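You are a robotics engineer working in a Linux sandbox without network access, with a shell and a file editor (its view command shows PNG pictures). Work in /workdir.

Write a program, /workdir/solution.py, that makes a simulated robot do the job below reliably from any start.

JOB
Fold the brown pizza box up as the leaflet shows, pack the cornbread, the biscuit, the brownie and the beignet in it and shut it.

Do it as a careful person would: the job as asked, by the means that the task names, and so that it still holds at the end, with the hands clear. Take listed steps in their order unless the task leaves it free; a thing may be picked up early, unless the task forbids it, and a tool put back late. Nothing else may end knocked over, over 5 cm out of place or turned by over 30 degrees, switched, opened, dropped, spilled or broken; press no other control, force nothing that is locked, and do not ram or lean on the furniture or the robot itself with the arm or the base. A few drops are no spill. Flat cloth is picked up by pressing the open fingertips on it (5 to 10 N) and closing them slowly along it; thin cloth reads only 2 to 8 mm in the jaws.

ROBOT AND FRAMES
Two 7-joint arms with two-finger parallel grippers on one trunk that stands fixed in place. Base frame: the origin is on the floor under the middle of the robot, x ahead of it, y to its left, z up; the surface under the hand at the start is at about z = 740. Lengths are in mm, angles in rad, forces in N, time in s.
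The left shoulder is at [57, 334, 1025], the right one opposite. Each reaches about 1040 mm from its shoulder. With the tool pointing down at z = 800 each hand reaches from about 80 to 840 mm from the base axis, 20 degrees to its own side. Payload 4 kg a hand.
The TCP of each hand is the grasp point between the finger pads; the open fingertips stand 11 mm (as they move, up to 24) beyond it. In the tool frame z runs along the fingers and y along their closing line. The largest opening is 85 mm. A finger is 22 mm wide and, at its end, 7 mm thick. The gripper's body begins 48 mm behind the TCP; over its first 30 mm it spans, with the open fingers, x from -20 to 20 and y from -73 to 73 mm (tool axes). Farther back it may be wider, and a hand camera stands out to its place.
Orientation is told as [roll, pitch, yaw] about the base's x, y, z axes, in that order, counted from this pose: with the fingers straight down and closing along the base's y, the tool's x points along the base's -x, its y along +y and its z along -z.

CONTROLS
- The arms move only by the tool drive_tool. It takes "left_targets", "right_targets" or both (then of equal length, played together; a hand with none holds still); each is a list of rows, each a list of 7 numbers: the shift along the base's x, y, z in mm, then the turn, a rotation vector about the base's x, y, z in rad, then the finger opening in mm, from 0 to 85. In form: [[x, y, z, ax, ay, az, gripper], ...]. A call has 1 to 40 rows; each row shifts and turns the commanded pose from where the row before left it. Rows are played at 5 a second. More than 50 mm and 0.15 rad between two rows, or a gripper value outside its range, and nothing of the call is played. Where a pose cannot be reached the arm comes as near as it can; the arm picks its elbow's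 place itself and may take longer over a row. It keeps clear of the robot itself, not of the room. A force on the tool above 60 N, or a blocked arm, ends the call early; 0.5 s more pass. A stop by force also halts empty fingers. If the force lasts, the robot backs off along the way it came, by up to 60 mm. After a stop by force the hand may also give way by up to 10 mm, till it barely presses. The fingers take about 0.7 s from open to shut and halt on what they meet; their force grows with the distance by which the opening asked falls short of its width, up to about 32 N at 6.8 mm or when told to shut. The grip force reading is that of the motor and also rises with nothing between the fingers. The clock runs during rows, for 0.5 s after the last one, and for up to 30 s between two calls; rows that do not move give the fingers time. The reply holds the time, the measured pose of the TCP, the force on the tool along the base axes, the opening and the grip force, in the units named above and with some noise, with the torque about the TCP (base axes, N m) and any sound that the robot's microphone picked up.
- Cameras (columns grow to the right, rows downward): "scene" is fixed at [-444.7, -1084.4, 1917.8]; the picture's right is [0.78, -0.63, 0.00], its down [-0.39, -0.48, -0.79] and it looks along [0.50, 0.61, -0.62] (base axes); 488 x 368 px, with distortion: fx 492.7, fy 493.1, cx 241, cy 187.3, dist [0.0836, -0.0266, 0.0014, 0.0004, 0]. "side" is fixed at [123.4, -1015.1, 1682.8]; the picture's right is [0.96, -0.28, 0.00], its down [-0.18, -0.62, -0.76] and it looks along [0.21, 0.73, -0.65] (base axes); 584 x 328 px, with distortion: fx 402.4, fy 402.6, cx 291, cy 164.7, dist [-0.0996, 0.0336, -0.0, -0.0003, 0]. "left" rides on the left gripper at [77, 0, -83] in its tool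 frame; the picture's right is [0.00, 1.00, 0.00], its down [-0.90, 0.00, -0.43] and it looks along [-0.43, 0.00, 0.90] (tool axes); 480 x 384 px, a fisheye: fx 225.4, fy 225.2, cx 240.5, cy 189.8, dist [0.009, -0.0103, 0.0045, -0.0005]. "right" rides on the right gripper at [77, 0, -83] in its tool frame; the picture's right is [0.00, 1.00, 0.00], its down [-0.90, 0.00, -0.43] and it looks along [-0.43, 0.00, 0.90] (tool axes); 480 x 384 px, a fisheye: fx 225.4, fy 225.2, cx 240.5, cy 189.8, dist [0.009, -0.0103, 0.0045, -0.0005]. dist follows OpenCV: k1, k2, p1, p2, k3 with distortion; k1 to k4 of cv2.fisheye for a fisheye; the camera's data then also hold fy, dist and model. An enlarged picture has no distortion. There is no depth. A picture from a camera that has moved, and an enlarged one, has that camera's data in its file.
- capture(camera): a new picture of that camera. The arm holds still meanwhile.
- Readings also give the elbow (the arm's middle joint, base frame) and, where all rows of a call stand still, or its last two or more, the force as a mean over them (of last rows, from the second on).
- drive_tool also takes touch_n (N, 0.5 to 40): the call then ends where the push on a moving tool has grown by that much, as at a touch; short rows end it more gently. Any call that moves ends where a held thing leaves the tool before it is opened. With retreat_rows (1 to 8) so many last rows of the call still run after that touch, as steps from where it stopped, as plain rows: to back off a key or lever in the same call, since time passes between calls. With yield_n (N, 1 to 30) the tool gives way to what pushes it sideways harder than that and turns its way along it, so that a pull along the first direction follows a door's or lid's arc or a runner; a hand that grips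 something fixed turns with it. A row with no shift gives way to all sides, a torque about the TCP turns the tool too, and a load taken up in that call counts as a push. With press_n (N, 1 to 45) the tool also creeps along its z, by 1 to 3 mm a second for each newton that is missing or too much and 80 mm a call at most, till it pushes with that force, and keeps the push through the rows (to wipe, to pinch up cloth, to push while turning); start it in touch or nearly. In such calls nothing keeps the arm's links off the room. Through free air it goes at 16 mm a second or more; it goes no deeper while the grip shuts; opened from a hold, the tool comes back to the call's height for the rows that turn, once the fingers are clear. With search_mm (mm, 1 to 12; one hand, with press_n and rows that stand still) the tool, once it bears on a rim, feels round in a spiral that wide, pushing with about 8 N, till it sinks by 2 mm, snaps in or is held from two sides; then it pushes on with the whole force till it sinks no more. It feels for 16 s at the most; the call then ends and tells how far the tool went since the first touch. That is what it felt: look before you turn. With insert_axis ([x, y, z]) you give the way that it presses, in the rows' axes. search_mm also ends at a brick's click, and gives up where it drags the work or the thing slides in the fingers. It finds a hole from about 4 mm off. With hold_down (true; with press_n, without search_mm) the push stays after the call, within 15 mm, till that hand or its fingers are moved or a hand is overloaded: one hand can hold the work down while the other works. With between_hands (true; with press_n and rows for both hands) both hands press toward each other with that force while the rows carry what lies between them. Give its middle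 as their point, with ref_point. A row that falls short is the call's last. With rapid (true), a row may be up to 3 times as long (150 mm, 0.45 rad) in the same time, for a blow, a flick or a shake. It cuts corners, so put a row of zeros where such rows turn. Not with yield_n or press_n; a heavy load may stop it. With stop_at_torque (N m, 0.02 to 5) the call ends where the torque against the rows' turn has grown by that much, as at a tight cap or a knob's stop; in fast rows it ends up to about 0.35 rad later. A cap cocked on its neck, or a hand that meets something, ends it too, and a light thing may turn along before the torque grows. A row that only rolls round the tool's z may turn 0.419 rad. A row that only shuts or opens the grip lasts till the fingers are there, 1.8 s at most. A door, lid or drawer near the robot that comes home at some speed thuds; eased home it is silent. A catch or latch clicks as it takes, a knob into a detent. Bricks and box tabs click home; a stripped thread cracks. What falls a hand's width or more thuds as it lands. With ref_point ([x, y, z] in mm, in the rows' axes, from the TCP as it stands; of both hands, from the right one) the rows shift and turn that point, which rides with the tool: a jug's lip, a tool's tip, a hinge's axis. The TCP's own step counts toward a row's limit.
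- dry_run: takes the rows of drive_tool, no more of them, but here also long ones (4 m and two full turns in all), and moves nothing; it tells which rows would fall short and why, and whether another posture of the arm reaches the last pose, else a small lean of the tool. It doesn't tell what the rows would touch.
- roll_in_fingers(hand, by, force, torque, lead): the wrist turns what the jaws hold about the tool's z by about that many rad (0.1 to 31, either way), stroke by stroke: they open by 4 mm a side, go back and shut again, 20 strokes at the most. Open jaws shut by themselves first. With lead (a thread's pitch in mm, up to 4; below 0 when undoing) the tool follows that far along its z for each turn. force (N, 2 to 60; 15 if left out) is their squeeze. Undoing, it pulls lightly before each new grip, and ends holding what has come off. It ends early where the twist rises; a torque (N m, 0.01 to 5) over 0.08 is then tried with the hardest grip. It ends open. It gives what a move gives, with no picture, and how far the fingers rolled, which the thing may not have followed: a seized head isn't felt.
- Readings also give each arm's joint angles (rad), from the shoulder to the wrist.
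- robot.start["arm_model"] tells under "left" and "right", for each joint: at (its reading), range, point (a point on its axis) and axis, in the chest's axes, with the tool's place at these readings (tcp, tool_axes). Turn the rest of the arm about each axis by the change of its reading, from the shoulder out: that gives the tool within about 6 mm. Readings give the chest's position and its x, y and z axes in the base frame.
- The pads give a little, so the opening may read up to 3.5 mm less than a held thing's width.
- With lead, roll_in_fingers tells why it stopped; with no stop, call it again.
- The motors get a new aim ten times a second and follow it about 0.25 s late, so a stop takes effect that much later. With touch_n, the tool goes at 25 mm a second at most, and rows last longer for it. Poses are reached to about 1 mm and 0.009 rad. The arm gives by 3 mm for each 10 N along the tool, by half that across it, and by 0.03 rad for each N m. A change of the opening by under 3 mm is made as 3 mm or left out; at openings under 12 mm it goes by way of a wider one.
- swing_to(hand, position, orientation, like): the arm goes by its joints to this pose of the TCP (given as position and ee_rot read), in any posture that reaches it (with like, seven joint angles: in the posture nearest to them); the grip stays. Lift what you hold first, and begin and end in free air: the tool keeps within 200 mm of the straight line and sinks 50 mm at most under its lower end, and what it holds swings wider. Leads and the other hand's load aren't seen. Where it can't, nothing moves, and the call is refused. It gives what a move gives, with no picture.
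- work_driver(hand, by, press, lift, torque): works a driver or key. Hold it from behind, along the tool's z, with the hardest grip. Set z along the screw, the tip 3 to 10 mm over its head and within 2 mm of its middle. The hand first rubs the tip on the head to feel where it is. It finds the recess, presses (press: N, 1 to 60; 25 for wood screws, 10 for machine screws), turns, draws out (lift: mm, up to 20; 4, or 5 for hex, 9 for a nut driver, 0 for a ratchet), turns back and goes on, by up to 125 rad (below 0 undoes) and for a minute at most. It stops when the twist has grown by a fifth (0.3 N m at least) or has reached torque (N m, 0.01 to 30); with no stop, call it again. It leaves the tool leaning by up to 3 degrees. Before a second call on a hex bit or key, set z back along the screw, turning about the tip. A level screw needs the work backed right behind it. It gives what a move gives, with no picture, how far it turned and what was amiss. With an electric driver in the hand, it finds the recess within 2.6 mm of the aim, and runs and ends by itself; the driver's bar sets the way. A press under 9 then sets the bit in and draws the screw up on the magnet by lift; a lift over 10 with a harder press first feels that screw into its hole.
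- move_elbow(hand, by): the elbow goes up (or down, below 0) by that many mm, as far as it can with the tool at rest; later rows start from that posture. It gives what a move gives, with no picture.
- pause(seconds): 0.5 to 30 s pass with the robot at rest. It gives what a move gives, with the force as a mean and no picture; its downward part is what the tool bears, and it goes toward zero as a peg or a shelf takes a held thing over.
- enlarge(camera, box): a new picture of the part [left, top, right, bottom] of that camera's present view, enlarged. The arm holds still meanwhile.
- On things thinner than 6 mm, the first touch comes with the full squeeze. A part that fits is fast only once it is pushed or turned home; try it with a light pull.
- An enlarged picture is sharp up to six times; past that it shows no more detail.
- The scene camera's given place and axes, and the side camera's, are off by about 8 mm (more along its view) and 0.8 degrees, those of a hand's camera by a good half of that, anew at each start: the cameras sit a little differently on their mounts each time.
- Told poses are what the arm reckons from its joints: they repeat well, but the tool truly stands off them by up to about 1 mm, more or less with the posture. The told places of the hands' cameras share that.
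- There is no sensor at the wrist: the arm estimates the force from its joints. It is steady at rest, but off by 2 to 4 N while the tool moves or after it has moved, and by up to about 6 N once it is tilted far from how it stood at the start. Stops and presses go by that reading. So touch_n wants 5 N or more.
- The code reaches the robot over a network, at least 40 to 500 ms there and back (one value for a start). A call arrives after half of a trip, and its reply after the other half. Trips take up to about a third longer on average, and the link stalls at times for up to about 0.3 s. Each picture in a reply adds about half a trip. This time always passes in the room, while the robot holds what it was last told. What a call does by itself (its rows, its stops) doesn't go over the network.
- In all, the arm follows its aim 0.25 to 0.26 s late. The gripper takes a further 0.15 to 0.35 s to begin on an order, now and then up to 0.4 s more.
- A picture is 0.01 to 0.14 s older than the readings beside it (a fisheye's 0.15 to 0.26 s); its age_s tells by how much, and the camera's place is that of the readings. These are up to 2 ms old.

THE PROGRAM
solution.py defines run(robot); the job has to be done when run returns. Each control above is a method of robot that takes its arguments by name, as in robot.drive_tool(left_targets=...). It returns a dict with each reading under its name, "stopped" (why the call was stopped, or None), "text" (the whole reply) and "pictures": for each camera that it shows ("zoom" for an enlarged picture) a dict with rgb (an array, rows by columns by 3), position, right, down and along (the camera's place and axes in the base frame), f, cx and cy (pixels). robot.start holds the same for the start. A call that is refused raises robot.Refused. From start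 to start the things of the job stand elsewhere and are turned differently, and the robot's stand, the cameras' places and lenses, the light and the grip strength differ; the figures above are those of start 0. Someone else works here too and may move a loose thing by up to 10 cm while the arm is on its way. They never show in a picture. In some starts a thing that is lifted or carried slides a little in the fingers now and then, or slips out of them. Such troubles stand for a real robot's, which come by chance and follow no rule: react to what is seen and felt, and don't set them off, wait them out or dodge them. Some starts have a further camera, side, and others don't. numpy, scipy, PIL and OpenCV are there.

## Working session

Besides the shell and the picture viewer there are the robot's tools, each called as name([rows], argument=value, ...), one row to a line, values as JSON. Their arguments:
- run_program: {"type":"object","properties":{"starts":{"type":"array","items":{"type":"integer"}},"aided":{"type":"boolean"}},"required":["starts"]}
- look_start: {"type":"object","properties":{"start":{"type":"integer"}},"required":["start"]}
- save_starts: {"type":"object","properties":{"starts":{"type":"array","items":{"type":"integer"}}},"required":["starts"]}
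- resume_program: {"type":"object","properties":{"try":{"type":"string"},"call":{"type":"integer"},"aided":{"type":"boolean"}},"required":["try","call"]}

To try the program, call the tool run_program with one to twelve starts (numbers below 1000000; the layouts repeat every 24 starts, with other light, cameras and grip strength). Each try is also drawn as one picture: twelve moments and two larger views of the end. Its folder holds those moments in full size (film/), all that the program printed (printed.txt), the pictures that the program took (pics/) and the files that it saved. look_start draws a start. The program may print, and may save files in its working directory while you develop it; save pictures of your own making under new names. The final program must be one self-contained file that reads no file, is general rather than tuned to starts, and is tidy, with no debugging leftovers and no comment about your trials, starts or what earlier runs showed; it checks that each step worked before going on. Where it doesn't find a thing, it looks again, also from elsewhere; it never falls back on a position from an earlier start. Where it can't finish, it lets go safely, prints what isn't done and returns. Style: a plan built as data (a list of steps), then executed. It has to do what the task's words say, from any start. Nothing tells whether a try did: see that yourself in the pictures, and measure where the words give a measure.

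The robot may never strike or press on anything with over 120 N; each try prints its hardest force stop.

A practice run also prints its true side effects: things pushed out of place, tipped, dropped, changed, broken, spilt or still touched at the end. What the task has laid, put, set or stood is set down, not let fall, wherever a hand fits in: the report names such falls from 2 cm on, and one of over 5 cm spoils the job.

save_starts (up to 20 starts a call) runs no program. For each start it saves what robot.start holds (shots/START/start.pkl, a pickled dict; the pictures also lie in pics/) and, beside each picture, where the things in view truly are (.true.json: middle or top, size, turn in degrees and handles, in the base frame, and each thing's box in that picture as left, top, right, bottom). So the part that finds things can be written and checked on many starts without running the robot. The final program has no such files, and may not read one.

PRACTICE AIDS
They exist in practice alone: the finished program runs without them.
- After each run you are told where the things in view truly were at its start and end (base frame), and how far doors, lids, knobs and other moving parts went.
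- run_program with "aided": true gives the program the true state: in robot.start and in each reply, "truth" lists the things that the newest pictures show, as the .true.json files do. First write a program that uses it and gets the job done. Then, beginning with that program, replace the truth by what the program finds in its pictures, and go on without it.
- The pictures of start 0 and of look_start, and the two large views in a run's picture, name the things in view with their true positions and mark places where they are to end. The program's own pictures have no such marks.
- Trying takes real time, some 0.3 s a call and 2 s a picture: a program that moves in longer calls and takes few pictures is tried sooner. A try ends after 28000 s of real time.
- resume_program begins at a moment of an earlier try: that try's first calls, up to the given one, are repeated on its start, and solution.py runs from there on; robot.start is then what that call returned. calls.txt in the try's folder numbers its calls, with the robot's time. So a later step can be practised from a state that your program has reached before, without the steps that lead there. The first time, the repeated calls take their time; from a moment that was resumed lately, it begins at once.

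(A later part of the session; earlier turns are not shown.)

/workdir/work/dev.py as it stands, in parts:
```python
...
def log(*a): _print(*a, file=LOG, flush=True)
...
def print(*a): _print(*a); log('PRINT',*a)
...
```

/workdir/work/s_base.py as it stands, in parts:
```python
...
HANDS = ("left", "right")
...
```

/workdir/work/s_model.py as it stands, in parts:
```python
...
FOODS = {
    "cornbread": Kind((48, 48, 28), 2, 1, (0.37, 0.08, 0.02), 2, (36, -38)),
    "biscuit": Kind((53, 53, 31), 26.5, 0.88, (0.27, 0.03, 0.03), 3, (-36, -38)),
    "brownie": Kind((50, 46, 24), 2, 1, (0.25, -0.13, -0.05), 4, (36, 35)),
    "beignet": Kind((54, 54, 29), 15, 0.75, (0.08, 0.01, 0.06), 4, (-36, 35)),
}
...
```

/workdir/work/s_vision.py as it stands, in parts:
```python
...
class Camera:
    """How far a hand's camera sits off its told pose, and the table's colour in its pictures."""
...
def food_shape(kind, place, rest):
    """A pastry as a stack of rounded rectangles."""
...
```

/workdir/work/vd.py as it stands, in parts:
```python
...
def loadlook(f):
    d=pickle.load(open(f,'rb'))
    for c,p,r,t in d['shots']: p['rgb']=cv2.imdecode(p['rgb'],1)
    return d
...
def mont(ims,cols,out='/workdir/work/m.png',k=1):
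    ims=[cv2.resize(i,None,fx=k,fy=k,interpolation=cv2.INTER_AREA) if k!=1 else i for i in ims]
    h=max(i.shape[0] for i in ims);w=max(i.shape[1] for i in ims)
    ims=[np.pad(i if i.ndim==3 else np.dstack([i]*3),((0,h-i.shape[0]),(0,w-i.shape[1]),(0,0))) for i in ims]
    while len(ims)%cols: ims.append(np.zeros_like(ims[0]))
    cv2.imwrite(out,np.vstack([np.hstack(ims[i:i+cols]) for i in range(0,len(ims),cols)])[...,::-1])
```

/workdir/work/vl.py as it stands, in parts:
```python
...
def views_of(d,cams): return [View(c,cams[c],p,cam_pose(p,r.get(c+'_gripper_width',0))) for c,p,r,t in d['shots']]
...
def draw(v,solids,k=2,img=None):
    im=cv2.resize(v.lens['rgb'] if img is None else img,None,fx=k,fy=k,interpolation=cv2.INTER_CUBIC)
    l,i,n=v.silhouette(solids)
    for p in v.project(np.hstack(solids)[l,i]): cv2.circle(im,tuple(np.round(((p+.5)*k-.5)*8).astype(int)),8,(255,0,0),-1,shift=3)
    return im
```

```bash
cd /workdir/work; cat dev.py res.py ov.py smoke.py
```

```text
# ================= DEV ONLY =================
import sys, pickle, traceback, time as _time
np.set_printoptions(precision=1, suppress=True, linewidth=220)
LOG = open('log.txt', 'w')
_print=print
def log(*a): _print(*a, file=LOG, flush=True)
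TN = {'right side':'near wall','left side':'far wall','right front ear':'near front ear','left front ear':'far front ear','right back ear':'near back ear','left back ear':'far back ear',
      'right lid wing':'near wing','left lid wing':'far wing','lid flap':'flap','brown pizza box':'box'}
AB = {'near wall':'NW','far wall':'FW','near front ear':'nfe','far front ear':'ffe','near back ear':'nbe','far back ear':'fbe','near wing':'nwg','far wing':'fwg','flap':'flap','front wall':'FR','wall top':'WT','inner wall':'IW','back wall':'BW','lid':'lid'}
class D: truth={}; now={}; seen={}; job=None; n=0; shots=[]; step=''
class Spy:
    def __init__(s, r): s.r=r; s.start=r.start; s.Refused=r.Refused; s.take(r.start)
    def take(s, r):
        if 'truth' in r:
            D.now={}
            for t in r['truth']:
                n=t['name'].replace('brown pizza box ',''); D.now[TN.get(n,n)]=t
            D.truth.update(D.now)
        return r
    def __getattr__(s, k):
        f=getattr(s.r,k)
        def g(**kw):
            r=s.take(f(**kw))
            if k=='capture': D.shots.append((kw['camera'],r['pictures'][kw['camera']],{q:r[q] for q in r if q.startswith(('left_','right_','time'))},dict(D.now)))
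            return r
        return g
def true_place():
    b=D.truth['box']; c=np.array(b['centre'][:2],float); yaw=b['yaw']%360-180
    A=[(0,0)];P=[c]
    for n in ('near wall','far wall','front wall','back wall'):
        if n in D.now: A.append(PANELS[n].hinge);P.append(D.now[n]['pivot'][:2])
    A=np.array(A,float);P=np.array(P);a=A-A.mean(0);p=P-P.mean(0)
    if len(A)>3 and b['tilt']<2:
        y=np.degrees(np.arctan2((a[:,0]*p[:,1]-a[:,1]*p[:,0]).sum(),(a*p).sum()))
        yaw=float(np.clip(y,yaw-.5,yaw+.5)); c=P.mean(0)-turn(Z,yaw)[:2,:2]@A.mean(0)
    return np.array([*c,yaw])
def changes():
    A={AB[n]:round(t['now']) for n,t in D.now.items() if n in AB}
    if 'box' in D.now: b=D.now['box']; A['box']=(*[round(x) for x in b['centre']],round(b['yaw']%360-180),b['tilt'])
    for n in FOODS:
        if n in D.now: A[n[:4]]=(*[round(x) for x in D.now[n]['centre']],D.now[n]['tilt'])
    o=' '.join(f"{n}{a}".replace(' ','') for n,a in sorted(A.items()) if D.seen.get(n,0)!=a); D.seen.update(A); return o
def report(arms, hands, aims=None):
    r=arms.reply; box=D.job.box or Frame(); v=lambda a,f='%.0f':','.join(f%x for x in a)
    fr=sys._getframe(1); names=[]
    while fr:
        if fr.f_code.co_name not in('follow','_follow_','_wait_','report','run','carry_out','<module>','<lambda>') and fr.f_code.co_filename==report.__code__.co_filename: names.append(f'{fr.f_code.co_name}:{fr.f_lineno}')
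        fr=fr.f_back
    std=('time','position','ee_rot','ft_force','wrist_torque','gripper_width','grasp_force','joint angles','elbow','chest','joints allow','mean force','stops so far')
    ex=[l for l in r['text'].split('\n') if l and not any(k in l.split(':')[0] for k in std)]
    o=[]
    for h in hands:
        m=arms.measured(h); tip=box.local(m.position+m.axes[:,2]*tip_length(m.opening))
        e=(m.position-aims[h].position)@box.axes if aims else None
        o.append(f"{h[0]}[{v(tip)}] F[{v(arms.force(h)@box.axes)}] w{m.opening:.0f}/{r[h+'_grasp_force']:.0f}"+(f" e[{v(e)}]" if aims and np.abs(e).max()>2.5 else ''))
    log(' t%.0f'%r['time'],names[0].split(':')[0][:3] if len(names)>1 else '',names[min(1,len(names)-1)] if names[0].split(':')[0] in('travel','press','set_opening') else names[0],*o,'|',changes(),*['!'+e[:200] for e in ex])
_follow=Arms.follow
def _follow_(s, step=40, still=0, **paths):
    aims={h:(p if isinstance(p,Pose) else p[-1]) for h,p in paths.items()}
    n=max(1 if isinstance(p,Pose) else len(p) for p in paths.values()); k=CFG.get('fine')
    if k and n>k+1:
        for i in range(0,n,k): _follow_(s,step,still*(i+k>=n),**{h:p[i:i+k] for h,p in paths.items()}); log('     ',elbows(D.job),*[np.array(s.reply[h+'_joint angles']) for h in paths],'Fo',s.force(OTHER[list(paths)[0]]))
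        return
    try: _follow(s,step,still,**paths)
    finally: report(s,list(paths),aims)
Arms.follow=_follow_
_wait=Arms.wait
def _wait_(s,seconds): _wait(s,seconds); report(s,HANDS if seconds>1 else ['left'])
Arms.wait=_wait_
def dump(job, kw):
    D.n+=1
    shots=[(c,{**p,'rgb':cv2.imencode('.png',p['rgb'])[1]},r,t) for c,p,r,t in D.shots]; D.now={}
    for s in D.shots: D.now.update(s[3])
    st={k:v for k,v in job.__dict__.items() if k in('table_edge','free_until','locked')}
    if job.box: st['state']=job.box.state
    st['foods']={n:(f.place,f.rest) for n,f in job.foods.items()}; st['cams']={h:(c.mount,c.table_colour) for h,c in job.cameras.items()}
    pickle.dump(dict(step=D.step,kw=kw,shots=shots,truth=dict(D.truth),now=dict(D.now),place=true_place() if 'box' in D.truth else None,job=st,t=job.arms.reply['time']),open('look%03d.pkl'%D.n,'wb')); D.shots=[]
def elbows(job):
    r=job.arms.reply
    return ' '.join(f"{h[0]}E{np.round(r[h+'_elbow']).astype(int).tolist()} j1 {r[h+'_joint angles'][0]:.1f} j7 {r[h+'_joint angles'][6]:.1f}".replace(', ',',') for h in HANDS)
_look=Job.look
def look(job, unsure=(), hands=HANDS):
    try: return _look(job,unsure,hands)
    finally:
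        dump(job,dict(unsure=list(unsure))); b=job.box
        log('LOOK',D.n,b.place,'err',b.place-true_place() if 'box' in D.now else '',*[f"{AB[n]}={b.angles[n]:.0f}" for n in unsure],elbows(job),changes())
Job.look=look
_lf=Job.look_at_food
def look_at_food(job, view=None):
    seen=_lf(job,view); dump(job,dict(food=seen))
    log('FOOD',D.n,*[f"{n[:4]}{job.foods[n].place}r{job.foods[n].rest:.0f}"+(f"e{job.foods[n].place[:2]-D.now[n]['centre'][:2]}" if n in D.now else '') for n in seen],changes())
    if view: log('TABLE',job.table_edge,job.free_until,job.box.place,*[c.mount for c in job.cameras.values()])
    return seen
Job.look_at_food=look_at_food
_cg=choose_grip
def choose_grip(job,food):
    g=_cg(job,food); log('GRIP',g); return g
def print(*a): _print(*a); log('PRINT',*a)
_carry=carry_out
def carry_out(job, step, refused):
    D.step=step.title; log('=====',D.titles.index(step.title),step.title,'t%.1f'%job.arms.reply['time'],'real %.0f'%(_time.time()-D.t0))
    ok=_carry(job,step,refused); log('  ->',ok,job.box and {AB[n]:round(a) for n,a in job.box.angles.items() if abs(a)>2}); return ok
_init=Job.__init__
def init(job, robot):
    D.job=job; _init(job,robot)
    st=CFG.get('job')
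    if st:
        for h in HANDS:
            job.arms.aim[h]=job.arms.aim[h]._replace(opening=0 if job.arms.aim[h].opening<2 else job.arms.aim[h].opening)
            job.cameras[h].mount[:],job.cameras[h].table_colour=st['cams'][h][0],np.array(st['cams'][h][1])
        job.box=Box(); job.box.state=np.array(st['state']); job.table_edge,job.free_until,job.locked=st['table_edge'],st['free_until'],st['locked']
        for n,(p,r) in st['foods'].items(): f=job.foods[n]=Food(n,0,0); f.place=np.array(p); f.rest=r
Job.__init__=init
_run=run
def run(robot):
    D.t0=_time.time()
    global PLAN
    D.titles=[s.title for s in PLAN]; PLAN=PLAN[CFG.get('first',0):CFG.get('last',99)]
    try: _run(Spy(robot))
    except Exception: log(traceback.format_exc()); _print(traceback.format_exc()[-300:])
# usage: res.py RUN STEP [last] [extra cfg] [extra.py] : build solution.py to resume RUN at the start of plan step STEP; prints the call number
import sys,re,pickle,subprocess,numpy as np
run,step=sys.argv[1],int(sys.argv[2]); last=int(sys.argv[3]) if len(sys.argv)>3 else 99
L=open(f'/workdir/runs/{run}/log.txt').read().split('\n'); i=next(k for k,l in enumerate(L) if l.startswith(f'===== {step} '))
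n=[int(l.split()[1]) for l in L[:i] if l.startswith(('LOOK','FOOD'))][-1]
d=pickle.load(open(f'/workdir/runs/{run}/look{n:03d}.pkl','rb'))
def plain(o):
    if isinstance(o,dict): return {k:plain(v) for k,v in o.items()}
    if isinstance(o,(list,tuple,np.ndarray)): return [plain(v) for v in o]
    return o if isinstance(o,(bool,str,type(None))) else bool(o) if isinstance(o,np.bool_) else round(float(o),2)
C=[l.split() for l in open(f'/workdir/runs/{run}/calls.txt') if l[0].isdigit()]
call=max(int(c[0]) for c in C if c[3].startswith('drive') and float(c[1])<=d['t']+.06)
cfg=f"dict(first={step},last={last},job={plain(d['job'])},{sys.argv[4] if len(sys.argv)>4 else ''})"
subprocess.run(['/workdir/work/mk.sh',cfg,*sys.argv[5:]]); print('resume',run,'call',call,'t',d['t'])
# overview of a run: prints, reach problems, stops, panel angles after each step
import sys,re,glob
for f in sorted(glob.glob(f'/workdir/runs/{sys.argv[1]}*/log.txt')):
    L=open(f).read().split('\n'); o=[]; step=''
    for i,l in enumerate(L):
        if l.startswith('====='): step=l.split()[1]
        if 'out of reach' in l: o.append(f"{step}:L{i+1}:reach")
        elif '!stopped' in l: o.append(f"{step}:L{i+1}:{'left' if 'left the tool' in l else 'STOP'}")
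    txt='\n'.join(L)
    print(f.split('/')[-2],'drags',len(re.findall(r' dra drag',txt)),'regrip',len(re.findall(r'set let_go.*\n.*set grasp',txt)),'maxgrip',max([0]+[int(x) for x in re.findall(r'hol holds.*? w\d+/(\d+)',txt)]),*[m for m in re.findall(r'(?:LOOK.*?\] )((?:FW|NW|nwg|fwg|flap|BW|lid)=\d+)',txt)],*o[:12])
# runs solution.py against a kinematic mock with stubbed vision: catches python errors only
import pickle,os,sys,numpy as np
from scipy.spatial.transform import Rotation as R
os.makedirs('/tmp/smoke',exist_ok=True); os.chdir('/tmp/smoke')
G={'__name__':'sol'}; exec(compile(open('/workdir/solution.py').read(),'solution.py','exec'),G)
class Robot:
    class Refused(Exception): pass
    def __init__(s):
        s.start=pickle.load(open('/workdir/shots/9/start.pkl','rb')); s.r={k:v for k,v in s.start.items() if k!='pictures'}; s.n=0
    def drive_tool(s,**kw):
        s.n+=1
        for h in('left','right'):
            rows=kw.get(h+'_targets',[]); assert len(rows)<=40
            for row in rows:
                assert np.linalg.norm(row[:3])<=50 and np.linalg.norm(row[3:6])<=.15 and 0<=row[6]<=85,row
                s.r[h+'_position']=np.add(s.r[h+'_position'],row[:3]); s.r[h+'_ee_rot']=(R.from_rotvec(row[3:6])*R.from_euler('xyz',s.r[h+'_ee_rot'])).as_euler('xyz'); s.r[h+'_gripper_width']=row[6]; s.r[h+'_grasp_force']=3
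            s.r[h+'_ft_force']=[0,0,max(0,770-s.r[h+'_position'][2])*2]
        s.r['time']+=1; return dict(s.r,stopped=None,text='heard: click, click')
    def pause(s,seconds): return dict(s.r,stopped=None,text='')
    def capture(s,camera): return dict(pictures=s.start['pictures'],text='')
def spot(view,name,box,edge):
    k=G['FOODS'][name]; i=list(G['FOODS']).index(name); inbox=view.hand=='left' and G['_last'][0]
    f=G['Food'](name,*(box.world((*k.spot,0))[:2] if inbox else (400+85*(i//2),180-85*(i%2)))); f.rest=3.0 if inbox else 10.0; return f
G["View"].at=lambda s,i,p:np.zeros(1); G['_last']=[False]; _w=G['watch']; _s=G['seek']
def w(job,*a,**k): G['_last'][0]=True; return _w(job,*a,**k)
def sk(job,*a,**k): G['_last'][0]=False; return _s(job,*a,**k)
G.update(find_blank=lambda v:G['Box'](463,-234,-25),calibrate=lambda *a:None,map_table=lambda *a:(300,59),track_box=lambda *a,**k:None,spot_food=spot,watch=w,seek=sk)
r=Robot(); G['run'](r); print(r.n,'calls')
```

```bash
cd /workdir/runs; ls | tail -20; awk '/===== 10 /,/===== 11 /' 035_start61/log.txt | cut -c1-230 | head -50
```

```text
027_start40
028_start40
029_start33
030_start48
030_start49
030_start50
030_start51
030_start52
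030_start53
030_start54
030_start55
031_start53
035_start1022
035_start49
035_start53
035_start58
035_start59
035_start60
035_start61
035_start63
===== 10 pack the cornbread t550.9 real 1013
 t554 tra seek:979 l[-112,262,190] F[0,-0,-0] w0/16 | 
FOOD 37 corn[317.3 202.1  18.4]r10e[-0.7  1.1] bisc[338.1 120.8  -3.1]r10e[-0.9  1.8] brow[399.9 222.9  97.8]r10e[-0.1  0.9] beig[419.7 141.1  20.8]r10e[-1.3  1.1] 
GRIP Grip(heading=np.float64(288.3680246316305), lean=0, width=48)
 t556 tra pack:1067 l[-112,291,137] F[-1,-2,2] w60/0 | 
FOOD 38 corn[316.9 201.8  18.3]r10e[-1.1  0.8] bisc[338.  120.5   1.3]r10e[-1.   1.5] brow[400.9 224.4 101.9]r10e[0.9 2.4] 
GRIP Grip(heading=np.float64(288.3227877037047), lean=0, width=48)
 t559 tra pack:1067 l[-113,292,91] F[-1,-1,3] w60/0 | 
FOOD 39 corn[320.  193.2  18.4]r10e[ 2.  -7.8] brow[401.3 221.5 101.2]r10e[ 1.3 -0.5] 
 t562 tra pack:1074 l[-111,290,25] F[1,1,6] w65/2 | beig(420,140,764,0) bisc(338,119,765,0) brow(399,222,762,0) corn(329,184,763,0)
 t568 set grasp:1034 l[-112,290,22] F[-2,1,6] w50/3 | corn(326,183,763,0)
 t570 hol holds:1025 l[-112,290,22] F[-2,1,7] w50/3 | 
 t571 hol holds:1025 l[-112,290,22] F[-2,1,6] w50/3 | 
 t572 hol holds:1025 l[-112,290,22] F[-2,1,6] w50/3 | bisc(338,118,765,0)
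 t573 tra pack:1078 l[-114,291,48] F[-2,0,-0] w47/0 e[-1,-0,-34] | corn(326,183,764,0) !stopped in row 3 (left hand): the held thing left the tool; the commanded pose is now the measured one
 t574 hol holds:1025 l[-114,291,48] F[-2,-1,-0] w46/0 | 
 t575 hol holds:1025 l[-114,291,48] F[-1,-0,-1] w46/0 | 
 t576 hol holds:1025 l[-114,291,48] F[-1,-0,-1] w46/0 | 
PRINT pack the cornbread: stopped in row 3 (left hand): the held thing left the tool; the commanded pose is now the measured one
 t578 set let_go:203 l[-114,291,52] F[-1,-0,-1] w66/0 | 
 t580 tra recover:1166 l[-114,291,129] F[1,0,-1] w66/0 r[-1,-330,270] F[1,1,-0] w0/17 | 
 t580 tra watch:673 l[-114,291,131] F[1,0,-1] w66/0 r[-1,-330,270] F[1,1,-0] w0/18 | 
 t584 tra watch:676 l[-0,19,174] F[-2,1,2] w0/16 r[0,-330,270] F[-0,-1,1] w0/18 | 
LOOK 40 [424.6 -91.5  -1.2] err [ 0.8  1.9 -0.1] lE[211,145,1371] j1 0.9 j7 -2.2 rE[121,-448,1424] j1 -1.0 j7 0.3 
 t587 tra seek:979 l[-42,391,191] F[1,-1,-0] w0/16 | BW35
FOOD 41 brow[399.4 220.  100.7]r10e[ 0.4 -2. ] 
 t589 tra seek:979 l[-39,248,190] F[-1,0,2] w0/16 | 
FOOD 42 corn[326.  183.3  14.6]r10e[0.  0.3] bisc[338.  120.7   3. ]r10e[0.  2.7] brow[399.1 222.8 101.1]r10e[0.1 0.8] beig[420.  141.   20.9]r10e[-0.  1.] 
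GRIP Grip(heading=np.float64(284.6484459881341), lean=0, width=48)
 t592 tra pack:1067 l[-104,273,138] F[2,0,2] w61/0 | 
FOOD 43 corn[325.2 183.6  14.8]r10e[-0.8  0.6] bisc[336.2 122.3   5.9]r10e[-1.8  4.3] brow[399.6 224.4 102.2]r10e[0.6 2.4] 
GRIP Grip(heading=np.float64(284.77609261237296), lean=0, width=48)
 t594 tra pack:1067 l[-106,273,90] F[1,-0,1] w61/0 | 
FOOD 44 corn[328.5 174.6  15.3]r10e[ 2.5 -8.4] brow[400.9 221.3 101.5]r10e[ 1.9 -0.7] 
 t597 tra pack:1074 l[-105,273,23] F[-1,0,-0] w61/0 | 
 t599 set grasp:1034 l[-105,273,20] F[-1,0,0] w47/2 | 
 t600 hol holds:1025 l[-105,273,20] F[-1,0,0] w47/2 | 
 t601 hol holds:1025 l[-105,273,20] F[-1,0,0] w47/2 | 
 t602 hol holds:1025 l[-105,273,20] F[-1,0,1] w47/2 | 
 t604 tra pack:1078 l[-105,273,82] F[0,-1,-1] w47/3 | corn(325,183,825,0)
 t606 tra pack:1079 l[37,139,82] F[-0,-1,2] w47/3 | corn(464,46,826,0)
LOOK 45 [424.4 -91.4  -1.2] err [ 0.6  2.  -0. ] lE[257,165,1358] j1 0.7 j7 -2.0 rE[121,-448,1424] j1 -1.0 j7 0.3 corn(464,46,825,0)
 t609 tra set_down:1059 l[35,-38,81] F[-0,1,1] w47/2 | corn(459,-131,825,0)
 t610 tra set_down:1060 l[36,-38,36] F[-1,0,1] w47/2 | corn(460,-131,779,0)
 t612 set set_down:1061 l[36,-38,16] F[1,-1,2] w47/2 | corn(460,-131,760,0)
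 t614 set let_go:203 l[36,-38,18] F[1,-1,2] w54/0 | corn(460,-131,757,0)
 t615 tra set_down:1063 l[36,-37,112] F[-2,-0,0] w54/0 | 
 t616 tra watch:673 l[36,-37,130] F[-1,-1,0] w54/0 r[0,-330,270] F[-0,2,1] w0/19 | 
 t618 tra watch:676 l[-1,20,175] F[1,-1,1] w0/17 r[-1,-330,270] F[0,0,2] w0/18 | 
LOOK 46 [424.9 -91.5  -1.2] err [ 1.1  1.9 -0. ] lE[211,148,1373] j1 0.9 j7 -2.2 rE[121,-446,1425] j1 -1.0 j7 0.3 
```

```bash
cd /workdir/runs; awk '/===== 12 /,/===== 13 /' 035_start63/log.txt | cut -c1-230 | head -40; cat ../work/vl.py | head -40; cat ../work/vd.py | head -50
```

```text
===== 12 pack the brownie t577.8 real 1009
 t581 tra seek:979 l[-104,221,189] F[1,0,-0] w0/19 | 
FOOD 44 brow[268.6  56.3  72.8]r10e[ 0.6 -0.7] beig[290.8 138.2  81.4]r10e[-0.2 -0.8] 
GRIP Grip(heading=np.float64(252.75983434789345), lean=0, width=46)
 t583 tra pack:1067 l[-101,256,138] F[-1,1,0] w58/0 | 
FOOD 45 brow[268.5  53.5  73. ]r10e[ 0.5 -3.5] beig[291.4 137.6  81.2]r10e[ 0.4 -1.4] 
GRIP Grip(heading=np.float64(253.02089212012118), lean=0, width=46)
 t585 tra pack:1067 l[-102,252,90] F[0,-0,1] w58/0 | 
FOOD 46 brow[269.2  55.   72.5]r10e[ 1.2 -2. ] beig[291.8 138.1  86.1]r10e[ 0.8 -0.9] 
 t588 tra pack:1074 l[-99,251,26] F[2,-0,9] w60/3 e[2,-1,3] | brow(296,70,759,0)
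 t590 set grasp:1034 l[-99,251,23] F[3,-0,10] w45/5 | brow(281,75,759,0)
 t591 hol holds:1025 l[-99,251,23] F[3,-0,10] w45/5 | 
 t592 hol holds:1025 l[-99,251,23] F[3,-0,10] w45/5 | 
 t593 hol holds:1025 l[-100,251,23] F[3,-0,10] w45/4 | 
 t594 tra pack:1078 l[-103,252,53] F[2,-0,1] w40/0 e[-1,0,-28] | brow(280,76,761,0) !stopped in row 3 (left hand): the held thing left the tool; the commanded pose is now the measured one
 t595 hol holds:1025 l[-103,253,53] F[2,-1,0] w41/0 | 
 t597 hol holds:1025 l[-103,253,53] F[2,-1,1] w41/0 | 
 t598 hol holds:1025 l[-103,253,53] F[2,-1,0] w41/0 | 
PRINT pack the brownie: stopped in row 3 (left hand): the held thing left the tool; the commanded pose is now the measured one
 t600 set let_go:203 l[-103,252,57] F[2,-1,1] w63/0 | 
 t601 tra recover:1166 l[-102,253,130] F[0,-1,0] w63/0 r[-0,-329,270] F[0,-0,1] w0/18 | 
 t602 tra watch:673 l[-102,253,130] F[0,-1,0] w63/0 r[-0,-329,270] F[0,-1,1] w0/18 | 
 t604 tra watch:676 l[-1,20,174] F[-0,-1,2] w0/18 r[1,-330,270] F[-0,-0,1] w0/19 | 
LOOK 47 [ 368.7 -199.2   -0.2] err [ 0.4  0.7 -0.2] lE[169,70,1337] j1 1.2 j7 -2.4 rE[124,-439,1426] j1 -1.0 j7 0.7 
 t608 tra seek:979 l[-31,391,191] F[1,-0,1] w0/18 | 
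FOOD 48 beig[291.6 138.7  -7.3]r10e[ 0.6 -0.3] 
 t610 tra seek:979 l[-29,249,190] F[-1,-1,2] w0/18 | 
FOOD 49 brow[280.4  75.7  78. ]r10e[ 0.4 -0.3] beig[292.2 138.   81.8]r10e[ 1.2 -1. ] 
GRIP Grip(heading=np.float64(257.9747292936595), lean=0, width=46)
 t612 tra pack:1067 l[-89,275,137] F[1,-0,2] w58/0 | 
FOOD 50 brow[281.7  77.1  71.7]r10e[1.7 1.1] beig[291.6 138.5  81.8]r10e[ 0.6 -0.5] 
GRIP Grip(heading=np.float64(251.7141446217077), lean=0, width=46)
 t614 tra pack:1067 l[-87,276,90] F[1,-1,1] w58/0 | 
FOOD 51 brow[281.1  74.2  71.5]r10e[ 1.1 -1.8] beig[292.1 138.9  78.5]r10e[ 1.1 -0.1] 
 t617 tra pack:1074 l[-89,276,22] F[1,-0,2] w58/0 | 
 t619 set grasp:1034 l[-89,276,20] F[2,-0,4] w42/2 | 
 t620 hol holds:1025 l[-89,276,20] F[2,-1,4] w42/2 | 
 t622 hol holds:1025 l[-89,276,20] F[2,-1,4] w42/2 | 
 t623 hol holds:1025 l[-89,276,20] F[2,-1,4] w42/2 | 
 t624 tra pack:1078 l[-87,276,82] F[1,-0,2] w42/2 | brow(281,76,823,0)
import pickle,glob,json,time
exec(open('/workdir/work/s_base.py').read()+open('/workdir/work/s_model.py').read()+open('/workdir/work/s_vision.py').read())
from vd import *
np.set_printoptions(precision=2,suppress=True,linewidth=200)
def pose_of(r,h):
    return Pose(np.array(r[h+'_position'],float),Rotation.from_euler('xyz',r[h+'_ee_rot']).as_matrix()@FINGERS_DOWN,r[h+'_gripper_width'])
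def start(s):
    st=pickle.load(open(f'/workdir/shots/{s}/start.pkl','rb')); T={}
    for f in glob.glob(f'/workdir/shots/{s}/pics/*.true.json'):
        for t in json.load(open(f))['things']: T[t['name']]=t
    return st,T
def cam_pose(p,w=0):
    C=np.array([p['right'],p['down'],p['along']]).T; T=np.array([[0,1,0],[-.9036,0,-.4284],[-.4284,0,.9036]]).T
    R=C@T.T; return Pose(p['position']-R@[77,0,-83],R,w)
def views_of(d,cams): return [View(c,cams[c],p,cam_pose(p,r.get(c+'_gripper_width',0))) for c,p,r,t in d['shots']]
def true_box(d):
    b=Box(*d['place']); T=dict(d['truth'])
    for n in b.angles:
        if n in T: b.angles[n]=T[n]['now']
    return b
def draw(v,solids,k=2,img=None):
    im=cv2.resize(v.lens['rgb'] if img is None else img,None,fx=k,fy=k,interpolation=cv2.INTER_CUBIC)
    l,i,n=v.silhouette(solids)
    for p in v.project(np.hstack(solids)[l,i]): cv2.circle(im,tuple(np.round(((p+.5)*k-.5)*8).astype(int)),8,(255,0,0),-1,shift=3)
    return im
import pickle,glob,cv2,numpy as np
def loadlook(f):
    d=pickle.load(open(f,'rb'))
    for c,p,r,t in d['shots']: p['rgb']=cv2.imdecode(p['rgb'],1)
    return d
def looks(run): return sorted(glob.glob(f'/workdir/runs/{run}/look*.pkl'))
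def mont(ims,cols,out='/workdir/work/m.png',k=1):
    ims=[cv2.resize(i,None,fx=k,fy=k,interpolation=cv2.INTER_AREA) if k!=1 else i for i in ims]
    h=max(i.shape[0] for i in ims);w=max(i.shape[1] for i in ims)
    ims=[np.pad(i if i.ndim==3 else np.dstack([i]*3),((0,h-i.shape[0]),(0,w-i.shape[1]),(0,0))) for i in ims]
    while len(ims)%cols: ims.append(np.zeros_like(ims[0]))
    cv2.imwrite(out,np.vstack([np.hstack(ims[i:i+cols]) for i in range(0,len(ims),cols)])[...,::-1])
```

```bash
cd /workdir/runs; ls 035_start63 | grep -v look | head -20; ls 035_start63/film; cat 035_start63/printed.txt; grep -n " 58[3-9]\.\| 59[0-4]\." 035_start63/calls.txt | cut -c1-250; cat ../work/mv.py
```

```text
calls.txt
film
film.png
log.txt
pics
printed.txt
solution.py
00_0s.png
01_26s.png
02_59s.png
03_84s.png
04_128s.png
05_162s.png
06_243s.png
07_301s.png
08_417s.png
09_515s.png
10_671s.png
11_721s.png
fold the near wall up: a hand cannot reach its place
fold the near wing: a hand cannot reach its place
pack the brownie: stopped in row 3 (left hand): the held thing left the tool; the commanded pose is now the measured one
The box is folded, packed and shut.
320:320 583.1 s drive_tool
321:321 583.2 s capture
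322:322 585.1 s drive_tool
323:323 585.3 s capture
324:324 587.9 s drive_tool
325:325 589.9 s drive_tool
326:326 591.1 s pause
327:327 592.2 s pause
328:328 593.3 s pause
329:329 594.3 s drive_tool
# report jumps of things that the robot did not cause (food before its pack step; box between looks without contact)
import sys,re,glob,numpy as np
for run in sys.argv[1:]:
  for f in sorted(glob.glob(f'/workdir/runs/{run}*/log.txt')):
    last={}; step=''
    for i,l in enumerate(open(f)):
        if l.startswith('====='): step=l.split(' t')[0]+l[6:30]
        for n,v in re.findall(r'(box|corn|bisc|brow|beig)\(([-\d,.]+)\)',l):
            v=np.array(v.split(','),float)
            if n in last and np.abs(v-last[n])[:2].max()>8 and not re.search('drag|pack:|set_down',l): print(f.split('/')[-2],i+1,n,last[n],v,l[:40].strip())
            last[n]=v
```

```bash
cd /workdir/work; cat > /tmp/f1.py <<'E'
exec(open('/workdir/work/vl.py').read())
ims=[]
for run,ns in (('035_start61',(38,39,44)),('035_start63',(45,46,51))):
  for n in ns:
    d=loadlook(f'/workdir/runs/{run}/look{n:03d}.pkl'); j=d['job']
    cams={h:Camera() for h in HANDS}
    for h in HANDS: cams[h].mount[:],cams[h].table_colour=j['cams'][h]
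    v=views_of(d,cams)[0]
    name='cornbread' if '61' in run else 'brownie'
    p,r=j['foods'][name]
    ims.append(draw(v,food_shape(FOODS[name],p,r),1))
mont(ims,3)
E
python3 /tmp/f1.py
```

```text
Traceback (most recent call last):
  File "/tmp/f1.py", line 1, in <module>
    exec(open('/workdir/work/vl.py').read())
    ~~~~^^^^^^^^^^^^^^^^^^^^^^^^^^^^^^^^^^^^
  File "<string>", line 3, in <module>
ModuleNotFoundError: No module named 'vd'
```

View /workdir/work/m.png

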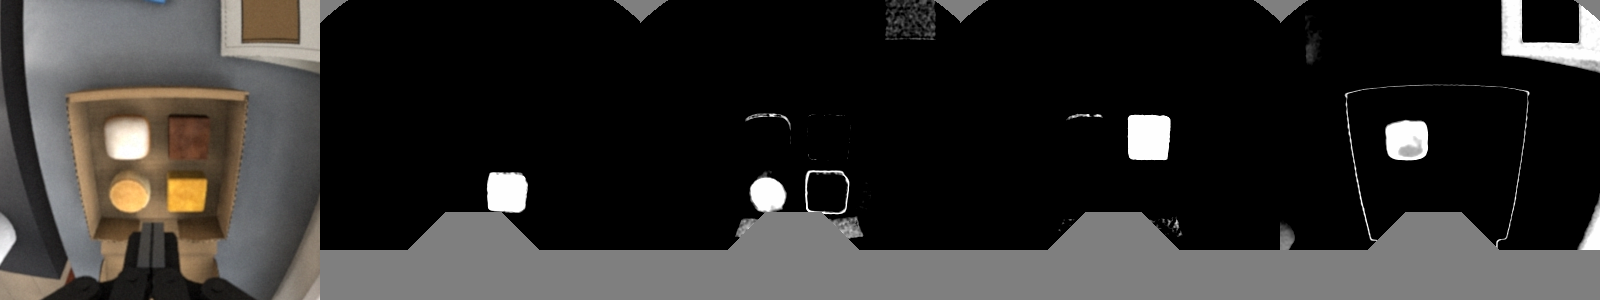

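```bash
cd /workdir/work; export PYTHONPATH=/workdir/work; python3 /tmp/f1.py
```

```text
Traceback (most recent call last):
  File "/tmp/f1.py", line 1, in <module>
    exec(open('/workdir/work/vl.py').read())
    ~~~~^^^^^^^^^^^^^^^^^^^^^^^^^^^^^^^^^^^^
  File "<string>", line 2, in <module>
  File "<string>", line 9, in <module>
ModuleNotFoundError: No module named 'cv2'
```

View /workdir/work/m.png

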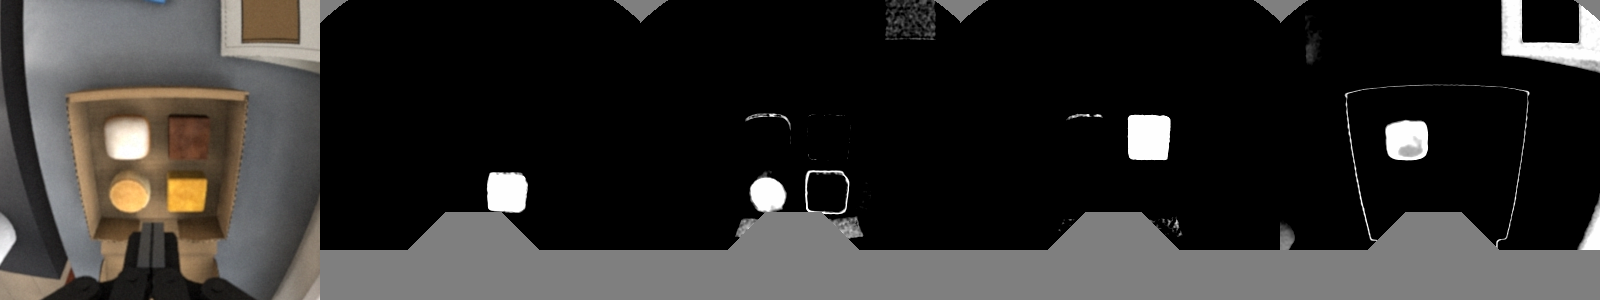

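```bash
cd /workdir/work; cp /tmp/f1.py f1.py; python3 f1.py && echo ok
```

```text
ok
```

View /workdir/work/m.png

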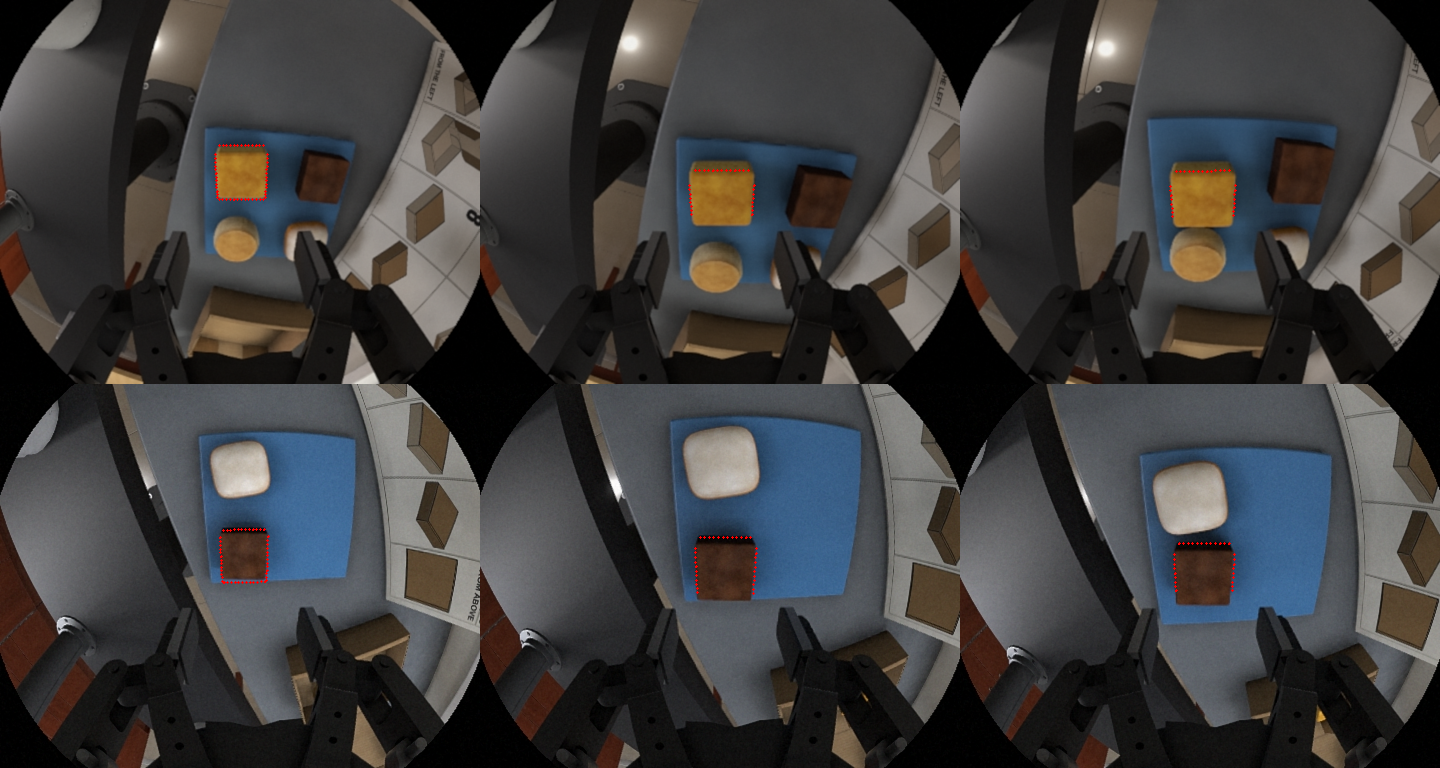

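```bash
cd /workdir/runs; python3 - <<'E'
import re,glob,numpy as np
for f in sorted(glob.glob('/workdir/runs/03[05]_*/log.txt')):
    L=open(f).read().split('\n')
    for i,l in enumerate(L):
        if re.search(r'tra pack:\d+ l\[[-\d]+,[-\d]+,8\d\].* w\d+/0 ',l) and 'holds' in L[i-1]+L[i-2] :
            print(f.split('/')[-2],i); print('\n'.join(x[:190] for x in L[i-6:i+8])); break
E
```

```text
030_start51 283
FOOD 39 bisc[323.8 119.4  -9. ]r10e[0.8 1.4] brow[408.6 203.7  87.6]r10e[ 1.6 -0.3] beig[407.5 118.1   8.1]r10e[-0.5 -0.9] 
 t566 tra pack:1063 l[-105,182,27] F[0,0,1] w66/0 | 
 t568 set grasp:1023 l[-105,182,24] F[1,0,0] w51/1 | bisc(322,118,766,0)
 t570 hol holds:1014 l[-105,182,24] F[1,-0,0] w51/0 r[-1,-330,269] F[2,1,-0] w0/34 | 
 t571 hol holds:1014 l[-105,182,24] F[1,0,1] w51/1 r[-1,-330,269] F[2,1,-0] w0/34 | 
 t572 hol holds:1014 l[-105,182,24] F[1,0,1] w51/1 r[-1,-330,269] F[2,1,-0] w0/34 | 
 t574 tra pack:1067 l[-104,183,85] F[1,-0,0] w51/0 | bisc(324,118,826,0)
 t576 tra pack:1068 l[-36,140,83] F[-0,-1,-0] w51/1 | bisc(391,75,825,0)
LOOK 40 [425.9 -65.4  -0.9] err [ 1.6  0.5 -0.3] lE[199,163,1385] j7 -2.0 rE[131,-404,1433] j7 0.3 
 t579 tra set_down:1048 l[-36,-39,84] F[0,0,0] w51/1 | bisc(388,-104,826,0)
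 t580 tra set_down:1049 l[-36,-38,35] F[1,0,1] w51/0 | bisc(388,-104,777,0)
 t582 set set_down:1050 l[-36,-38,17] F[-0,-0,2] w51/1 | bisc(389,-104,759,0)
 t584 set let_go:202 l[-36,-38,19] F[-0,-0,1] w59/0 | bisc(389,-103,758,0)
 t586 tra set_down:1052 l[-36,-38,111] F[-0,0,-0] w59/0 | 
030_start52 298
 t570 tra pack:1063 l[6,352,26] F[-1,1,1] w65/0 | 
 t572 set grasp:1023 l[5,352,23] F[-1,1,1] w51/2 | bisc(376,200,766,0)
 t573 hol holds:1014 l[5,352,23] F[-1,1,1] w51/2 r[-1,-330,270] F[-0,-1,-1] w0/20 | 
 t574 hol holds:1014 l[5,352,23] F[-1,1,1] w51/2 r[-1,-330,270] F[-0,-1,-1] w0/20 | 
 t575 hol holds:1014 l[5,352,23] F[-1,1,1] w51/2 r[-1,-330,270] F[-0,-1,-1] w0/20 | 
 t577 tra pack:1067 l[6,351,85] F[0,0,-3] w51/2 | bisc(377,199,828,0)
 t580 tra pack:1068 l[-36,140,82] F[0,3,-1] w50/0 | bisc(336,-3,755,0)
LOOK 42 [ 368.2 -150.7   -0.5] err [ 0.5 -0.  -0.2] lE[163,125,1378] j7 -2.2 rE[89,-447,1428] j7 0.5 
 t583 tra set_down:1048 l[-36,-38,83] F[-1,2,0] w50/0 | 
 t584 tra set_down:1049 l[-35,-38,35] F[-0,1,-1] w50/0 | 
 t586 set set_down:1050 l[-36,-39,17] F[-1,2,0] w50/0 | 
 t588 set let_go:202 l[-36,-39,19] F[-1,1,1] w59/0 | 
 t590 tra set_down:1052 l[-36,-38,112] F[-0,1,-2] w59/0 | 
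 t591 tra watch:663 l[-36,-38,130] F[-0,1,-1] w59/0 r[-0,-330,270] F[-0,-1,-1] w0/20 | 
```

```bash
cd /workdir/runs; tail -2 030_start52/calls.txt; cat 030_start52/printed.txt; grep -n " 58[0-3]\." 030_start52/calls.txt; printf 'def run(robot):\n    robot.pause(seconds=1)\n' > ../solution.py; grep -h "w[0-9]*/" 029_start33/log.txt | cut -c1-120 | head -40
```

```text
466 813.2 s capture
467 813.5 s capture
fold the near wing: a hand cannot reach its place
fold the near wing: a hand cannot reach its place
pack the brownie: stopped in row 5 (left hand): the held thing left the tool; the commanded pose is now the measured one
pack the beignet: stopped in row 3 (left hand): the held thing left the tool; the commanded pose is now the measured one
The box is folded, packed and shut.
309:309 580.0 s capture
310:310 582.7 s drive_tool
 t490 tra seek:966 l[-78,225,189] F[-1,-0,0] w0/27 | FR90 IW96 WT83 beig(479,99,764,0) bisc(394,104,765,0) box(473,-67,7
 t492 tra pack:1306 l[-76,255,133] F[-0,3,0] w60/0 | 
 t496 tra pack:1307 l[-76,254,27] F[0,0,1] w60/0 | 
 t497 set pack:1309 l[-76,254,24] F[-0,1,1] w48/0 | corn(400,189,764,0)
 t502 set let_go:202 l[-76,254,25] F[-0,1,1] w51/0 | 
 t503 set pack:1309 l[-76,254,24] F[-0,1,1] w48/1 | 
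 t508 set let_go:202 l[-76,254,25] F[-0,1,1] w52/0 | 
 t510 set pack:1309 l[-76,254,25] F[-0,0,0] w50/0 |  !stopped in row 4 (left hand): the held thing left the tool; the co
 t515 set let_go:202 l[-76,254,25] F[-1,0,1] w52/0 | 
 t517 set pack:1309 l[-76,254,24] F[-1,0,1] w46/2 | 
 t522 set let_go:202 l[-76,254,25] F[-1,0,1] w51/0 | 
 t524 set pack:1309 l[-76,254,24] F[-0,1,0] w47/0 |  !stopped in row 4 (left hand): the held thing left the tool; the co
 t529 set let_go:202 l[-76,254,25] F[-0,1,0] w51/0 | 
 t530 set pack:1309 l[-76,254,23] F[-2,2,1] w47/1 |  !stopped in row 4 (left hand): the held thing left the tool; the co
 t535 set let_go:202 l[-76,254,24] F[-2,1,1] w51/0 | 
 t537 set pack:1309 l[-76,254,23] F[-2,1,2] w44/4 | 
 t542 set let_go:202 l[-76,254,24] F[-2,2,1] w51/0 | 
 t544 set pack:1309 l[-76,254,24] F[-2,2,1] w53/0 |  !stopped in row 4 (left hand): the held thing left the tool; the co
 t550 set let_go:202 l[-76,254,24] F[-2,2,1] w52/0 | 
 t552 set pack:1309 l[-76,254,23] F[-2,2,1] w43/5 | 
 t556 set let_go:202 l[-76,254,23] F[-1,1,1] w51/0 | 
 t558 set let_go:202 l[-76,254,26] F[-1,1,1] w61/0 | 
 t560 tra pack:1318 l[-76,255,133] F[-1,-0,0] w61/0 | 
 t561 tra seek:966 l[-80,141,190] F[-2,0,-1] w0/27 | NW89
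 t564 tra pack:1306 l[-81,170,133] F[-2,-0,1] w65/0 | 
 t567 tra pack:1307 l[-80,172,27] F[-1,-0,1] w65/0 | FW89
 t569 set pack:1309 l[-80,172,24] F[-1,-0,1] w53/0 | 
 t573 set let_go:202 l[-80,172,25] F[-1,-0,1] w56/0 | 
 t575 set pack:1309 l[-80,172,24] F[-1,-1,1] w52/0 | 
 t580 set let_go:202 l[-80,172,25] F[-1,-1,1] w56/0 | 
 t581 set pack:1309 l[-80,172,24] F[-1,-1,1] w52/0 | 
 t586 set let_go:202 l[-80,172,25] F[-1,-1,1] w56/0 | 
 t588 set pack:1309 l[-80,172,24] F[-1,-1,1] w51/1 | bisc(394,103,765,0)
 t593 set let_go:202 l[-80,172,25] F[-1,-1,1] w56/0 | 
 t595 set pack:1309 l[-80,172,24] F[-1,-1,1] w50/0 |  !stopped in row 4 (left hand): the held thing left the tool; the c
 t600 set let_go:202 l[-80,171,25] F[-1,-1,1] w56/0 | 
 t601 set pack:1309 l[-80,171,24] F[-1,-1,1] w50/2 | 
 t606 set let_go:202 l[-80,171,26] F[-1,-1,1] w56/0 | 
 t608 set pack:1309 l[-80,171,24] F[-1,-1,1] w50/3 | 
 t613 set let_go:202 l[-80,171,26] F[-1,-1,1] w56/0 | 
```

resume_program(try="030_start52", call=310)

```text
start 52: the program ran to its end; ended at 584 s after 1 calls; force stops 0; side effects: none; picture: runs/036_start52/film.png
truly, at the start (base frame, mm): brown pizza box middle [319.0, -231.0, 741.0], turned 179.0 degrees; cornbread middle [354.0, 118.0, 764.0], turned 80.0 degrees; brown pizza box inside top [319.0, -233.0, 743.0], turned 179.0 degrees; biscuit middle [375.0, 200.0, 765.0], turned 76.0 degrees; brownie middle [272.0, 139.0, 762.0], turned 73.0 degrees; beignet middle [293.0, 221.0, 764.0], turned 83.0 degrees; box leaflet middle [539.0, 185.0, 873.0], turned -90.0 degrees; blue serving board middle [324.0, 169.0, 745.0], turned 76.0 degrees; brown pizza box left front ear middle [435.0, -116.0, 741.0], turned to -0.0 degrees (shut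 90.0, open 0.0); brown pizza box front wall middle [321.0, -112.0, 741.0], turned to -0.0 degrees (shut 90.0, open 0.0); brown pizza box wall top middle [322.0, -81.0, 741.0], turned to -0.0 degrees (shut 90.0, open 0.0); brown pizza box left side middle [433.0, -234.0, 741.0], turned to -0.0 degrees (shut 90.0, open 0.0); brown pizza box inner wall middle [322.0, -51.0, 741.0], turned to -0.0 degrees (shut 90.0, open 0.0); brown pizza box right front ear middle [207.0, -112.0, 741.0], turned to -0.0 degrees (shut 90.0, open 0.0); brown pizza box left back ear middle [431.0, -351.0, 741.0], turned to 0.0 degrees (shut 90.0, open 0.0); door lever middle [672.0, 611.0, 1021.0], turned to -0.0 degrees (shut 0.0, open 40.0)
truly, at the end (base frame, mm): brown pizza box middle [368.0, -151.0, 741.0], turned 180.0 degrees; cornbread middle [403.0, -187.0, 757.0], turned 90.0 degrees; brown pizza box inside top [368.0, -152.0, 743.0], turned 180.0 degrees; biscuit middle [336.0, -3.0, 755.0], turned 104.0 degrees; brownie middle [272.0, 139.0, 762.0], turned 73.0 degrees; beignet middle [293.0, 221.0, 764.0], turned 83.0 degrees; brown pizza box right back ear middle [309.0, -242.0, 770.0], turned to 84.3 degrees (shut 90.0, open 0.0); brown pizza box right side middle [281.0, -150.0, 769.0], turned to 88.9 degrees (shut 90.0, open 0.0); brown pizza box back wall middle [367.0, -265.0, 757.0], turned to 35.2 degrees (shut 90.0, open 0.0); brown pizza box left back ear middle [425.0, -242.0, 770.0], turned to 84.3 degrees (shut 90.0, open 0.0); brown pizza box wall top middle [368.0, -62.0, 797.0], turned to 85.4 degrees (shut 90.0, open 0.0); brown pizza box lid flap middle [366.0, -416.0, 910.0], turned to 52.5 degrees (shut 90.0, open 0.0); brown pizza box inner wall middle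 [368.0, -66.0, 770.0], turned to 93.8 degrees (shut 90.0, open 0.0); brown pizza box right front ear middle [310.0, -62.0, 770.0], turned to 89.7 degrees (shut 90.0, open 0.0); brown pizza box left side middle [455.0, -151.0, 769.0], turned to 88.9 degrees (shut 90.0, open 0.0); brown pizza box front wall middle [368.0, -59.0, 769.0], turned to 89.5 degrees (shut 90.0, open 0.0)
truly, parts that move: brown pizza box left front ear turns from 90 (shut) to 0 (open) degrees: -0 at the start, -24.3 to 136 on the way, 89.6 at the end; brown pizza box front wall turns from 90 (shut) to 0 (open) degrees: -0 at the start, -0.1 to 90.7 on the way, 89.5 at the end; brown pizza box wall top turns from 90 (shut) to 0 (open) degrees: -0 at the start, -0 to 94.4 on the way, 85.4 at the end; brown pizza box left side turns from 90 (shut) to 0 (open) degrees: -0 at the start, -0 to 145.1 on the way, 88.9 at the end; brown pizza box inner wall turns from 90 (shut) to 0 (open) degrees: -0 at the start, -0 to 120.9 on the way, 93.8 at the end; brown pizza box right front ear turns from 90 (shut) to 0 (open) degrees: -0 at the start, -19.6 to 138.3 on the way, 89.7 at the end; brown pizza box left back ear turns from 90 (shut) to 0 (open) degrees: 0 at the start, -24.2 to 137.6 on the way, 84.3 at the end; door lever turns from 0 (shut) to 40 (open) degrees: -0 at the start, -0 to -0 on the way, -0 at the end
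```

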